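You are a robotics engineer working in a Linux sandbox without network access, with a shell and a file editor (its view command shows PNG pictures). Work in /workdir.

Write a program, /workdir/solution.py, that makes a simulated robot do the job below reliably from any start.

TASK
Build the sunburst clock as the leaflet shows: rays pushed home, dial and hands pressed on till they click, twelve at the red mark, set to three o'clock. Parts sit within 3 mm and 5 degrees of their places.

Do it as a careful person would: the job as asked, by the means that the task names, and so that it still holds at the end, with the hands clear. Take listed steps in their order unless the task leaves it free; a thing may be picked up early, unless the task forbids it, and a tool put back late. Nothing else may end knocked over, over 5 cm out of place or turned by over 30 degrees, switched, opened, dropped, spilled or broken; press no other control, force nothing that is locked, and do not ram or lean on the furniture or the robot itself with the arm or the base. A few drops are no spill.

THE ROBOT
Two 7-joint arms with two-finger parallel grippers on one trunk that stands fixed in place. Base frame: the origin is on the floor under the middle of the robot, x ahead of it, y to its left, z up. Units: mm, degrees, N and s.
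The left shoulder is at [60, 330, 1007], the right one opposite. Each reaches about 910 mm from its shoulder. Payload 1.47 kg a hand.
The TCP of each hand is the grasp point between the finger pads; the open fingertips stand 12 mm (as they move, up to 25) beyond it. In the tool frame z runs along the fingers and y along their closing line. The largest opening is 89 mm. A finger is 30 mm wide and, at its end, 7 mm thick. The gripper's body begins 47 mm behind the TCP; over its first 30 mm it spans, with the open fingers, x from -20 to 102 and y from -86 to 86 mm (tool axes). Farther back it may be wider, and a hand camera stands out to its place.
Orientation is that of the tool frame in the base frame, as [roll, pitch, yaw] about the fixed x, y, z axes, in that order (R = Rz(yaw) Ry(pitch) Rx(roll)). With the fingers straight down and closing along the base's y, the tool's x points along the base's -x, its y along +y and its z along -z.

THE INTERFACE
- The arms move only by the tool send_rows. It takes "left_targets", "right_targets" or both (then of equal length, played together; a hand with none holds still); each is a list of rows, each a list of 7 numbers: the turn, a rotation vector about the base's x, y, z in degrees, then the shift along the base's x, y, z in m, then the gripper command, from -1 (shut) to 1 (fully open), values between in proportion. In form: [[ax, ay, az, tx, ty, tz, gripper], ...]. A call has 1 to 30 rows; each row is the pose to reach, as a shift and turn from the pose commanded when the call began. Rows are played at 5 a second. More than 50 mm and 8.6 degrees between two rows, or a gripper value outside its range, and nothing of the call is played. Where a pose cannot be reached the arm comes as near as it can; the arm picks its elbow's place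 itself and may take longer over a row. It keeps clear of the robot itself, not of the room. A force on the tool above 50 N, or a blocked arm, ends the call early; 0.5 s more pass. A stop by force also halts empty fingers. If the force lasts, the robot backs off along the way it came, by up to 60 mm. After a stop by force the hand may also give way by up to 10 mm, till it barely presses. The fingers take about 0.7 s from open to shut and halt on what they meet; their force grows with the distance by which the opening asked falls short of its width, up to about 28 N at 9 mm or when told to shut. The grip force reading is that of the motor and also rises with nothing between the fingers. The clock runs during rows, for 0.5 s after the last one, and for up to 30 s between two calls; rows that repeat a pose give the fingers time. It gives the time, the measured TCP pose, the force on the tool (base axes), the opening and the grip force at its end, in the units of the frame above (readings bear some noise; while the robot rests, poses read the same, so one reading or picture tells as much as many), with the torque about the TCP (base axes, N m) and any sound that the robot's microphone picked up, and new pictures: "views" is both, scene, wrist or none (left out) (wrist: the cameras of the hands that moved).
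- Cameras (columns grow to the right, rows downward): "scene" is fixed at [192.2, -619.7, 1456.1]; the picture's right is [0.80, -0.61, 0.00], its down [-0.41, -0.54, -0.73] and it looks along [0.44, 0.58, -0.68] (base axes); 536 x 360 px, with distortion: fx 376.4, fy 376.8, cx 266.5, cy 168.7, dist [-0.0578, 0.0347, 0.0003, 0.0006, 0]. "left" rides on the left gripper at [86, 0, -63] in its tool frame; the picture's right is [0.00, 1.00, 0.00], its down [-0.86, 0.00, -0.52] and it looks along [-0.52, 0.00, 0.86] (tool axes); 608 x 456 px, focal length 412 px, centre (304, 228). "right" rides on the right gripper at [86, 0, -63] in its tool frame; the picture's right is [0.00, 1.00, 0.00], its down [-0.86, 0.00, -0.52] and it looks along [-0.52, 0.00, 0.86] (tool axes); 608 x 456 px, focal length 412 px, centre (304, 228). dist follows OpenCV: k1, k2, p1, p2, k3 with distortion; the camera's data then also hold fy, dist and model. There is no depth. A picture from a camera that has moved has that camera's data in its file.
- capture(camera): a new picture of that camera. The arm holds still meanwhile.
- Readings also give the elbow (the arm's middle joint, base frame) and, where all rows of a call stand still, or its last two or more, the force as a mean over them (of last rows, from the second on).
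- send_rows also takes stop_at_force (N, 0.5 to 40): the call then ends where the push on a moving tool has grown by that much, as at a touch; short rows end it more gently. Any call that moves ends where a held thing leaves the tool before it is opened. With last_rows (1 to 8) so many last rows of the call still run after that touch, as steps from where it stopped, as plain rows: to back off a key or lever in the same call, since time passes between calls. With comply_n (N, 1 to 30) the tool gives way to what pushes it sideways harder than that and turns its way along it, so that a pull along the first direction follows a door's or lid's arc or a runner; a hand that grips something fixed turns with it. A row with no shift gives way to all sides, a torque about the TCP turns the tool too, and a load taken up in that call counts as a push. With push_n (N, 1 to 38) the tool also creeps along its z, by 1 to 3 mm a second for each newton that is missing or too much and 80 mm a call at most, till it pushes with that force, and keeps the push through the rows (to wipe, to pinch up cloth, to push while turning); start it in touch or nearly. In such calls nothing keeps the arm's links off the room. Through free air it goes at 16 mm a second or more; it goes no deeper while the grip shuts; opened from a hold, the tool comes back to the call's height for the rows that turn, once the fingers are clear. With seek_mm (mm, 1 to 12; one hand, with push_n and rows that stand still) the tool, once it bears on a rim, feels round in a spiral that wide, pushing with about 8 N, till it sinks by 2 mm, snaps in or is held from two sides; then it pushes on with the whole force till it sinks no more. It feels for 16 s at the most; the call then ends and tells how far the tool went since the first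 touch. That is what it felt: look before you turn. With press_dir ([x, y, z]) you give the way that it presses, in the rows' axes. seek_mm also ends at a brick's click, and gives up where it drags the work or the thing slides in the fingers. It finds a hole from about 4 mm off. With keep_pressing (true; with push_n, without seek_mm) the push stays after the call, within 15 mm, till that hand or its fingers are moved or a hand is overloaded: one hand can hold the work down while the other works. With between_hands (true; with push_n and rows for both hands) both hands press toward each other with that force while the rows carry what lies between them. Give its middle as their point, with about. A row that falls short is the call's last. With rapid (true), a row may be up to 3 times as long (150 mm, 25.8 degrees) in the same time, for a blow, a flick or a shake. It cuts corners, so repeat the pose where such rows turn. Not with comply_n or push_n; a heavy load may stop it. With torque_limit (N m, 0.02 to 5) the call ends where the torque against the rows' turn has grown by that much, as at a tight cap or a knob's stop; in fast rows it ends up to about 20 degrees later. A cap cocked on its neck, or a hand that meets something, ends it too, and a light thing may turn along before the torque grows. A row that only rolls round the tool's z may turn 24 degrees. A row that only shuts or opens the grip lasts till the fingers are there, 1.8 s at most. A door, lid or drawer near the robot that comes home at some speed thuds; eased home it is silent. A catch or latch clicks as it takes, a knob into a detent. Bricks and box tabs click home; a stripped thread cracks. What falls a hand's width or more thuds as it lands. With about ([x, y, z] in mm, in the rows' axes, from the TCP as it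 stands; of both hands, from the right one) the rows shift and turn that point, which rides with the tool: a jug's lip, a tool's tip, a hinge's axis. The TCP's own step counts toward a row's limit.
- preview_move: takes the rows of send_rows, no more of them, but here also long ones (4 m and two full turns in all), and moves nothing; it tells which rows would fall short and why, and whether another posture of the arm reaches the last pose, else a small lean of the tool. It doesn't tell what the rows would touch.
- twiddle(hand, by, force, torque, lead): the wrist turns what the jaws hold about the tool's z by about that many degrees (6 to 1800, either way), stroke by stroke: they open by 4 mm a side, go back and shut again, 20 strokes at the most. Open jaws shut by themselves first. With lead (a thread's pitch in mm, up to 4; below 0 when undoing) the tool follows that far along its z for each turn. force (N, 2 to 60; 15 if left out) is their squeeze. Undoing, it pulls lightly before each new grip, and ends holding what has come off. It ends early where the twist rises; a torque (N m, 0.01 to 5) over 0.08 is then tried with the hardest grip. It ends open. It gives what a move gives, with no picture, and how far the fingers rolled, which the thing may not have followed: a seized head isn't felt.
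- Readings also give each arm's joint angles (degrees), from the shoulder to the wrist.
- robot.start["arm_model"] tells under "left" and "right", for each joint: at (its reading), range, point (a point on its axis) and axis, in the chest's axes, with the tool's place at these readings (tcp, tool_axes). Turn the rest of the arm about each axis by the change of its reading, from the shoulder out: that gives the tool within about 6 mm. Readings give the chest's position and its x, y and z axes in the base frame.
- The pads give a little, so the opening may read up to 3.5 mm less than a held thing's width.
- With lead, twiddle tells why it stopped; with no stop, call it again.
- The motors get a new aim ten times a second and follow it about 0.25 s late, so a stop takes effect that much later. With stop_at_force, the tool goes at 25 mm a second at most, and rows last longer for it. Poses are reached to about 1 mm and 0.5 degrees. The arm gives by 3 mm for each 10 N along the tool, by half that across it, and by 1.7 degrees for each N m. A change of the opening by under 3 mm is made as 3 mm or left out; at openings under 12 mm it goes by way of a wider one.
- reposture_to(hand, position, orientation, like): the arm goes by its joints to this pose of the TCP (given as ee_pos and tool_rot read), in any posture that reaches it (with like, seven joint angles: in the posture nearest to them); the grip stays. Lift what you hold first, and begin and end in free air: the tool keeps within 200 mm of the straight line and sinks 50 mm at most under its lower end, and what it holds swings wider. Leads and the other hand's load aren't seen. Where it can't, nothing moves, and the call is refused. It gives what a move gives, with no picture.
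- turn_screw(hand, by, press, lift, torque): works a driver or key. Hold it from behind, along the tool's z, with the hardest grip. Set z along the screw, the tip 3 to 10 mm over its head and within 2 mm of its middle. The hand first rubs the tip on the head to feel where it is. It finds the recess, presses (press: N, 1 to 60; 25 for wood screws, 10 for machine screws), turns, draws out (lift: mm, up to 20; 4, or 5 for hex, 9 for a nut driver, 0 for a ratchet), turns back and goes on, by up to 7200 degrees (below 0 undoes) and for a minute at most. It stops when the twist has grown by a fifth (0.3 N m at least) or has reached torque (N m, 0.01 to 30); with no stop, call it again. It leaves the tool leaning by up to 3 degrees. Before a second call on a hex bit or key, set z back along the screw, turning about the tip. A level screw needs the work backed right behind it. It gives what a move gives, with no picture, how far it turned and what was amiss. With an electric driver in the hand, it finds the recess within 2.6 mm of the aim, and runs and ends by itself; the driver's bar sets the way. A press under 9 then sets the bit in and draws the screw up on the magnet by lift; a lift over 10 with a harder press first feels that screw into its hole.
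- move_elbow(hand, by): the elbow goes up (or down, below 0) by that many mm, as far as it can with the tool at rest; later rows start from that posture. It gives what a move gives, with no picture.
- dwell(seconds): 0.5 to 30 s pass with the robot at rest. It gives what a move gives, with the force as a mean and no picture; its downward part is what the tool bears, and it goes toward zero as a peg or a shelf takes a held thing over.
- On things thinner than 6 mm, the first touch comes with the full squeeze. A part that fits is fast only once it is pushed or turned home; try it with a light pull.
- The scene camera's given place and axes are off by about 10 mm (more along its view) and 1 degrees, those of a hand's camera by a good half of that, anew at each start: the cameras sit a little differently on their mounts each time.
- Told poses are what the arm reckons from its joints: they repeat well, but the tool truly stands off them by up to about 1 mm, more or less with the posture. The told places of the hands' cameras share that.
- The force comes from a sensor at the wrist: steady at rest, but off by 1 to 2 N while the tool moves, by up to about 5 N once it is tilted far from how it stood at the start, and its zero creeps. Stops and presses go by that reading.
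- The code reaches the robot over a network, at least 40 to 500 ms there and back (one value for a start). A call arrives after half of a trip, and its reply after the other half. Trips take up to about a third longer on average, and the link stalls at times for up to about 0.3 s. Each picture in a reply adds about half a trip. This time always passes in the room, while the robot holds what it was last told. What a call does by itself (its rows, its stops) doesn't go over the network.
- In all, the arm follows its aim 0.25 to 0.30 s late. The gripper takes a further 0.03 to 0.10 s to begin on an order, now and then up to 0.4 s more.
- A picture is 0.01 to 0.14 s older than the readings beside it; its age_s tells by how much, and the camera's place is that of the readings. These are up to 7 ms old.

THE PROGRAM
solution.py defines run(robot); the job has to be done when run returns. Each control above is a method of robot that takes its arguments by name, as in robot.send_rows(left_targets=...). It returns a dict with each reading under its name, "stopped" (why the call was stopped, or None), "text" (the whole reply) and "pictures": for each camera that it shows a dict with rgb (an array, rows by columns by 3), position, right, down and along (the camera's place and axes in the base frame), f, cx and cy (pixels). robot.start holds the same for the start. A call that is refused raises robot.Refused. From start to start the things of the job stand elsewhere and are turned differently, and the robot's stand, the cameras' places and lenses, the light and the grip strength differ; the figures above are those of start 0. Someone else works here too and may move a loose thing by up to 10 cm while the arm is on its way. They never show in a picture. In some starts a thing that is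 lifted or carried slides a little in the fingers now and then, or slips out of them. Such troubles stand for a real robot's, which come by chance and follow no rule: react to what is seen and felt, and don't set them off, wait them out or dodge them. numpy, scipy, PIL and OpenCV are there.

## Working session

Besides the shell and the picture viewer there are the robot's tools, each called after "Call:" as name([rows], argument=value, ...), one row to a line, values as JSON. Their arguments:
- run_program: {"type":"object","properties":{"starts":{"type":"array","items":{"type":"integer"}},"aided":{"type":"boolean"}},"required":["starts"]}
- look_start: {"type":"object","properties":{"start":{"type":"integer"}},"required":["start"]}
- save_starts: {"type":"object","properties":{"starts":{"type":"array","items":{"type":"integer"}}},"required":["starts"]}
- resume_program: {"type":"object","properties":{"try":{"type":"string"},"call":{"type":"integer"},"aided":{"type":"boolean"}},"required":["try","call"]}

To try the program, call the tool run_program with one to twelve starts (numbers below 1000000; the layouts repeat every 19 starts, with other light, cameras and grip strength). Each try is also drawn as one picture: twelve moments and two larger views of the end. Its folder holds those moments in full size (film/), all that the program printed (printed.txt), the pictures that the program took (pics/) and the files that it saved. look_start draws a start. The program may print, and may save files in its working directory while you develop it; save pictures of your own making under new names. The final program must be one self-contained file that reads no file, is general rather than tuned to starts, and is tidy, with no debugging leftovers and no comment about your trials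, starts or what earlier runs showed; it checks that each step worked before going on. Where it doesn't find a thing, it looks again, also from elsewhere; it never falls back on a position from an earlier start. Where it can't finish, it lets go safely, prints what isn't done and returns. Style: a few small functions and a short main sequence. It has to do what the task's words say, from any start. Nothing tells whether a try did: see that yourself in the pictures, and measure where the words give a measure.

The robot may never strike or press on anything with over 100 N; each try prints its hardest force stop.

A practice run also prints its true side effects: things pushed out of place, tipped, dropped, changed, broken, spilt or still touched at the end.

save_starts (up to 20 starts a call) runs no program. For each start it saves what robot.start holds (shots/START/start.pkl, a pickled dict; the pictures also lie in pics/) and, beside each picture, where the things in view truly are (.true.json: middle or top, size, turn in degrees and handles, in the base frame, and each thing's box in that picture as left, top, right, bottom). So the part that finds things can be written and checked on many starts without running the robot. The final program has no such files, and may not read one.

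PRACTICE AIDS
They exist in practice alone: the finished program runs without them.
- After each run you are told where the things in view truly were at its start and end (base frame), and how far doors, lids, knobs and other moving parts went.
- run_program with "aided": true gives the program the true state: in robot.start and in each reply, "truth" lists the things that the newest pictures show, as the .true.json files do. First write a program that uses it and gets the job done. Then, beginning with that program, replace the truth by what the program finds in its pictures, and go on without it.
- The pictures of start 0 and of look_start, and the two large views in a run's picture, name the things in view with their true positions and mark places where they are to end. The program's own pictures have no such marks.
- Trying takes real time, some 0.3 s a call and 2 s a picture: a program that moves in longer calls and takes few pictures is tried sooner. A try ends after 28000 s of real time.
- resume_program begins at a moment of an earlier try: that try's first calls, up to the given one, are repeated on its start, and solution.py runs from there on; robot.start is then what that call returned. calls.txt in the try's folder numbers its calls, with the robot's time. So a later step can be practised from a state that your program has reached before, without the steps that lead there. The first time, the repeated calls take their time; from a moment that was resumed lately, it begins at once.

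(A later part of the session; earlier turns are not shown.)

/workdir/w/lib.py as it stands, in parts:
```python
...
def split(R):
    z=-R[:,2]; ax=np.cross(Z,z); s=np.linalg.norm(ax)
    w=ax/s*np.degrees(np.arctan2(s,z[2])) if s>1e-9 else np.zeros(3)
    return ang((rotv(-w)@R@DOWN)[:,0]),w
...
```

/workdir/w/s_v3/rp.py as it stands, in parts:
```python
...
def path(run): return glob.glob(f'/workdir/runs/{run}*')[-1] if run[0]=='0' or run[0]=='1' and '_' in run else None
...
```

```bash
cd /workdir; cmp solution.py runs/046_start178/solution.py && echo "same file as tried"; grep -nE "open\(|pickle|truth|import (os|sys|time)|TODO|debug" solution.py; awk 'length>120' solution.py | wc -l
cat > w/chk.py <<'E'
import numpy as np
# drum; six walnuts; six rods; dial; hour; minute  (x y turn)
R={167:"608 -105 91;660 -13 60,714 -102 2,663 -197 -59,557 -199 -118,501 -107 -179,553 -15 121;689 -56 31,692 -150 -27,528 -154 -149,612 -199 -87,526 -60 152,607 -11 90;608 -105 91;608 -90 91;584 -106 91",
168:"614 -75 161;649 26 71,720 -55 10,683 -157 -51,580 -176 -109,510 -94 -170,545 6 131;705 -106 -19,543 -137 -139,525 -44 160,597 17 100,686 -13 41,633 -167 -78;614 -75 161;600 -70 161;606 -98 161",
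169:"615 -3 100;652 97 69,720 16 11,682 -85 -51,578 -103 -110,510 -21 -171,547 79 129;526 30 159,704 -34 -18,633 -96 -78,598 91 100,543 -64 -140,687 57 39;615 -3 100;612 12 99;591 -7 99",
170:"611 1 -29;664 93 60,717 1 -1,665 -91 -61,560 -92 -119,505 1 179,558 93 119;695 -45 -29,531 -48 -147,529 46 152,611 95 88,614 -94 -87,694 48 28;611 1 -30;625 -7 -30;623 22 -30",
171:"626 -1 105;655 102 74,729 27 15,701 -77 -46,598 -103 -106,524 -29 -164,552 75 134;560 -68 -135,717 -26 -15,535 25 163,603 90 104,694 66 44,652 -92 -74;626 -1 104;622 14 105;603 -7 104",
172:"614 -94 -148;665 -1 61,720 -91 1,671 -183 -57,564 -188 -118,508 -97 -179,557 -5 123;698 -137 -26,530 -51 153,610 0 93,616 -190 -89,534 -145 -147,694 -44 32;614 -94 -148;601 -102 -148;627 -115 -149",
174:"660 -52 -148;711 41 61,766 -48 1,717 -142 -58,611 -146 -118,553 -55 -179,602 38 124;581 -104 -146,657 42 91,740 -2 31,577 -9 153,743 -96 -28,664 -146 -88;660 -52 -148;647 -60 -148;673 -73 -148",
175:"618 -23 164;646 80 76,722 2 13,692 -100 -47,589 -125 -106,515 -48 -167,545 54 133;552 -89 -135,528 2 165,710 -49 -16,596 68 103,687 43 44,643 -114 -73;618 -23 164;604 -19 164;611 -46 163",
176:"622 -59 162;654 43 73,726 -36 12,692 -138 -49,590 -160 -107,518 -80 -169,551 20 132;712 -88 -18,552 -123 -137,603 33 101,693 3 40,532 -31 163,642 -151 -78;622 -59 162;607 -54 162;614 -82 162",
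177:"625 -5 45;654 98 74,729 21 13,701 -80 -45,596 -107 -107,522 -32 -166,549 71 136;717 -28 -13,558 -70 -137,535 21 164,602 87 104,692 62 45,651 -96 -74;625 -5 44;637 6 44;608 13 44",
178:"623 1 -140;660 100 69,727 18 9,692 -80 -49,586 -99 -110,518 -19 -169,553 81 131;712 -31 -19,550 -60 -140,534 33 159,606 93 99,694 62 41,640 -93 -79;623 1 -140;611 -9 -140;638 -18 -140"}
w=lambda a,p=360:(a+p/2)%p-p/2
u=lambda a:np.array([np.cos(np.radians(a)),np.sin(np.radians(a))])
for n,s in R.items():
    (d,),W,B,(f,),(h,),(m,)=[[np.array(x.split(),float) for x in g.split(',')] for g in s.split(';')]
    mark=d[2]+90; D=[];A=[]
    for G,r,o in((W,106,0),(B,94,30)):
        for p in G:
            e=w(p[2]-mark-o,60); A.append(abs(e)); D.append(np.linalg.norm(p[:2]-d[:2]-r*u(p[2]-e)))
    F=[np.linalg.norm(p[:2]-d[:2]-r*u(mark+a)) for p,r,a in((f,0,0),(h,15.7,-90),(m,24.5,0))]
    print(n,'rays %.1f mm %.0f deg | dial+hands %.1f mm %.0f deg'%(max(D),max(A),max(F),max(abs(w(p[2]-d[2])) for p in(f,h,m))))
E
python w/chk.py; ls runs/046_start173/film runs/046_start173/pics | tail -22 | tr '\n' ' '
```

```text
same file as tried
0
167 rays 2.4 mm 2 deg | dial+hands 0.8 mm 0 deg
168 rays 2.2 mm 2 deg | dial+hands 0.9 mm 0 deg
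169 rays 1.7 mm 2 deg | dial+hands 0.5 mm 1 deg
170 rays 2.8 mm 3 deg | dial+hands 0.5 mm 1 deg
171 rays 1.7 mm 2 deg | dial+hands 0.7 mm 1 deg
172 rays 2.4 mm 2 deg | dial+hands 0.4 mm 1 deg
174 rays 2.3 mm 2 deg | dial+hands 0.4 mm 0 deg
175 rays 2.3 mm 3 deg | dial+hands 1.1 mm 1 deg
176 rays 1.5 mm 2 deg | dial+hands 0.5 mm 0 deg
177 rays 2.2 mm 2 deg | dial+hands 0.9 mm 1 deg
178 rays 2.2 mm 1 deg | dial+hands 0.8 mm 0 deg
897_right.json 897_right.png 913_right.json 913_right.png 925_right.json 925_right.png 938_right.json 938_right.png 940_right.json 940_right.png 948_right.json 948_right.png 964_right.json 964_right.png 977_right.json 977_right.png 993_right.json 993_right.png 996_right.json 996_right.png 998_right.json 998_right.png 
```

View /workdir/runs/046_start173/film.png

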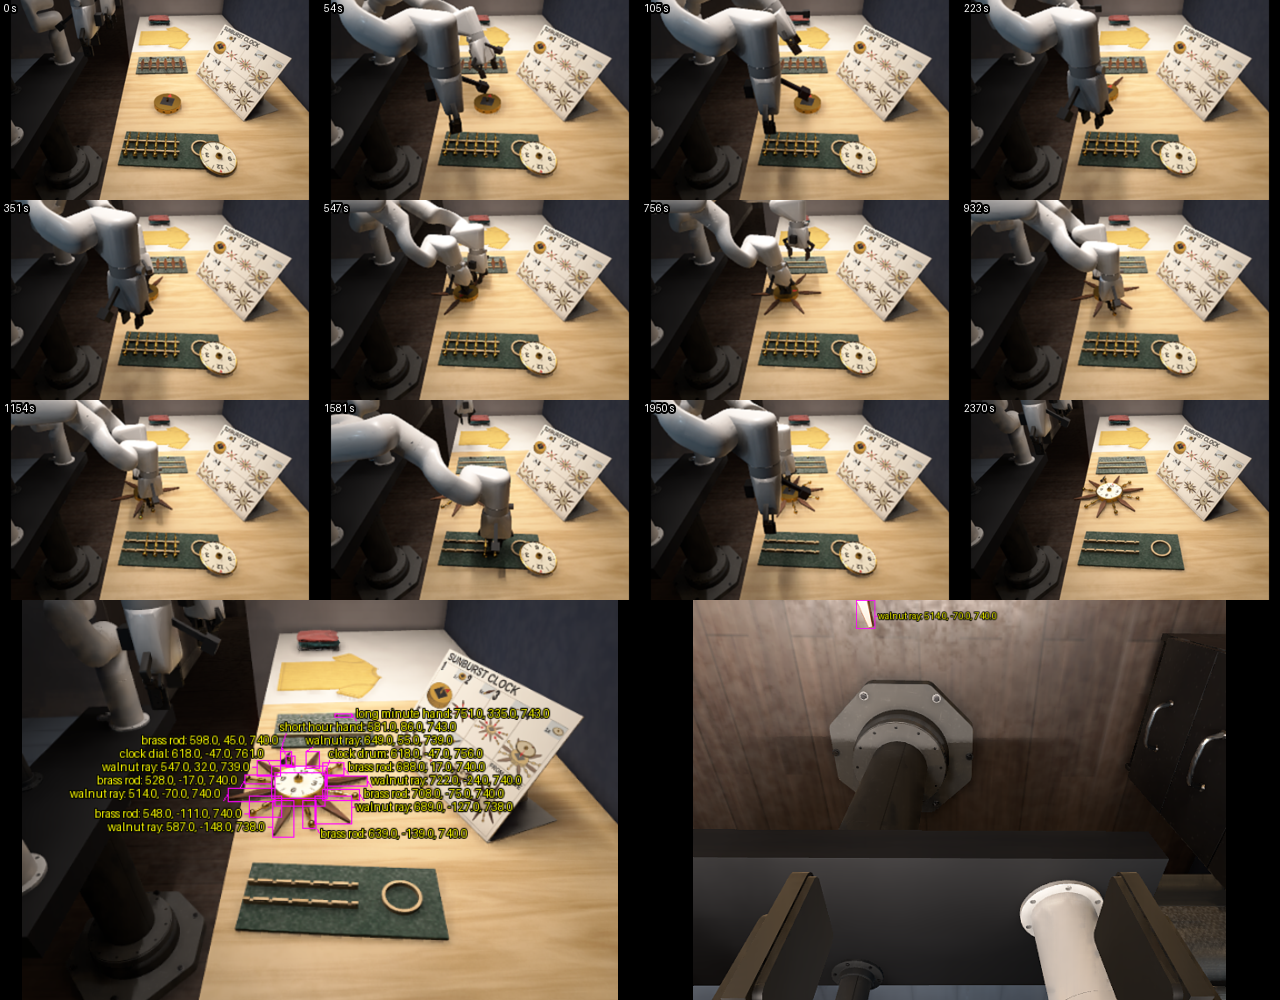

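View /workdir/runs/046_start178/film.png

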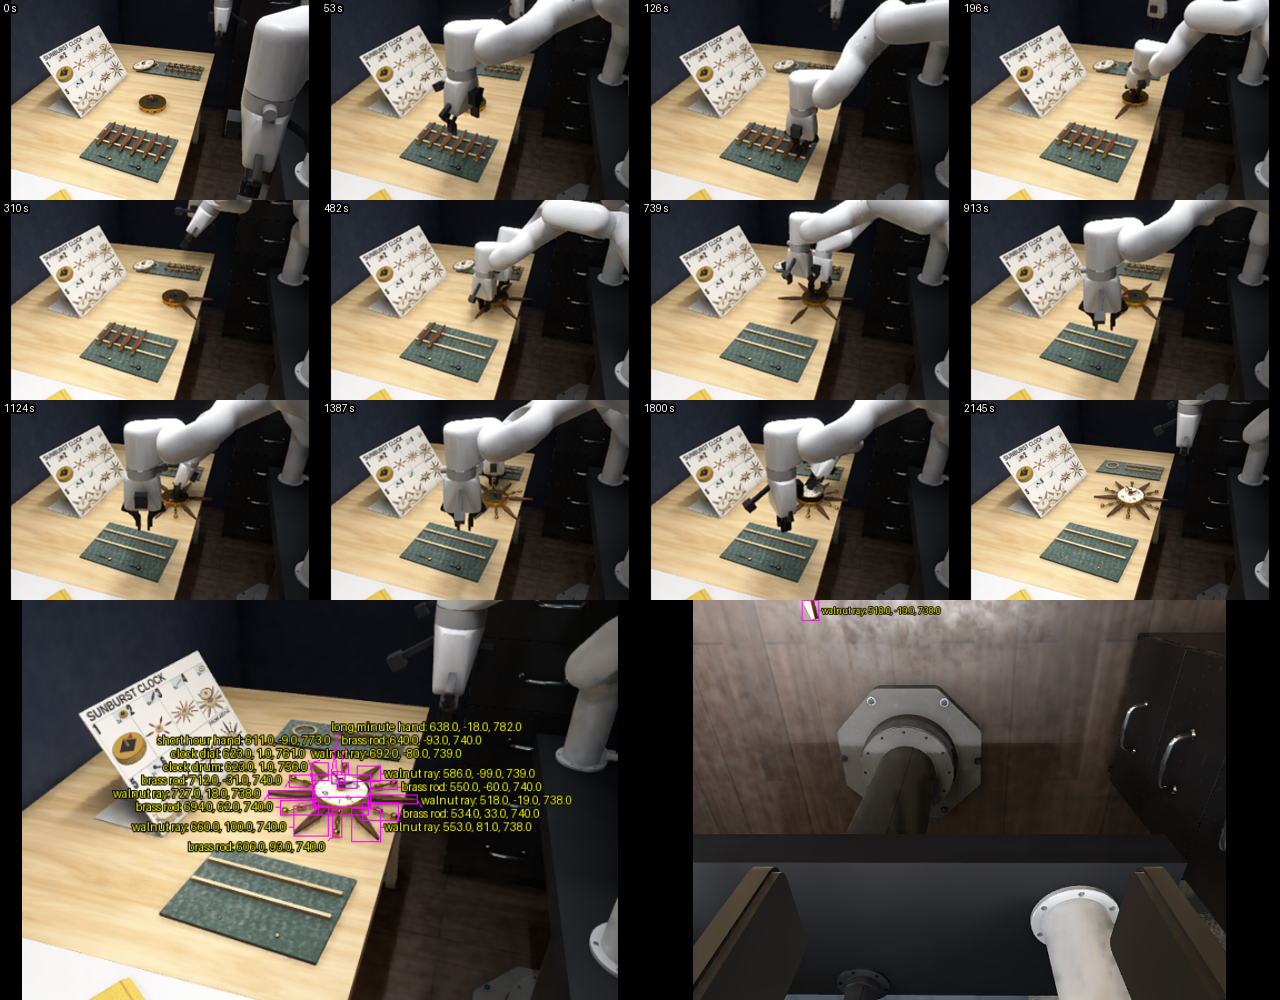

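```bash
cd /workdir; python - <<'E'
import glob,cv2,numpy as np,os
f=sorted(glob.glob('runs/046_start173/pics/*_left.png'),key=lambda p:int(os.path.basename(p).split('_')[0]))[-2:]
print(f); cv2.imwrite('w/last173.png',np.hstack([cv2.imread(p) for p in f]))
E
```

```text
['runs/046_start173/pics/1161_left.png', 'runs/046_start173/pics/1163_left.png']
```

View /workdir/w/last173.png

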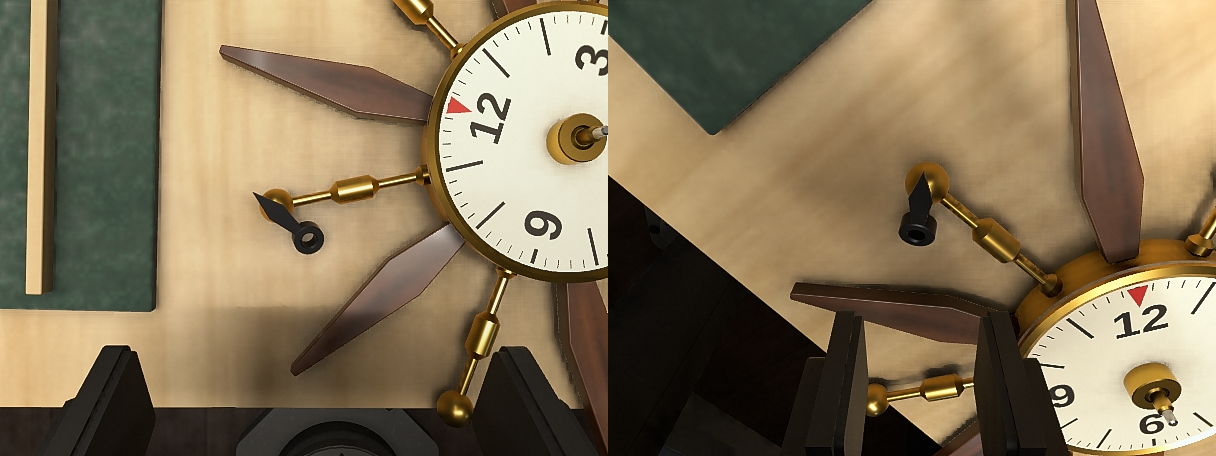

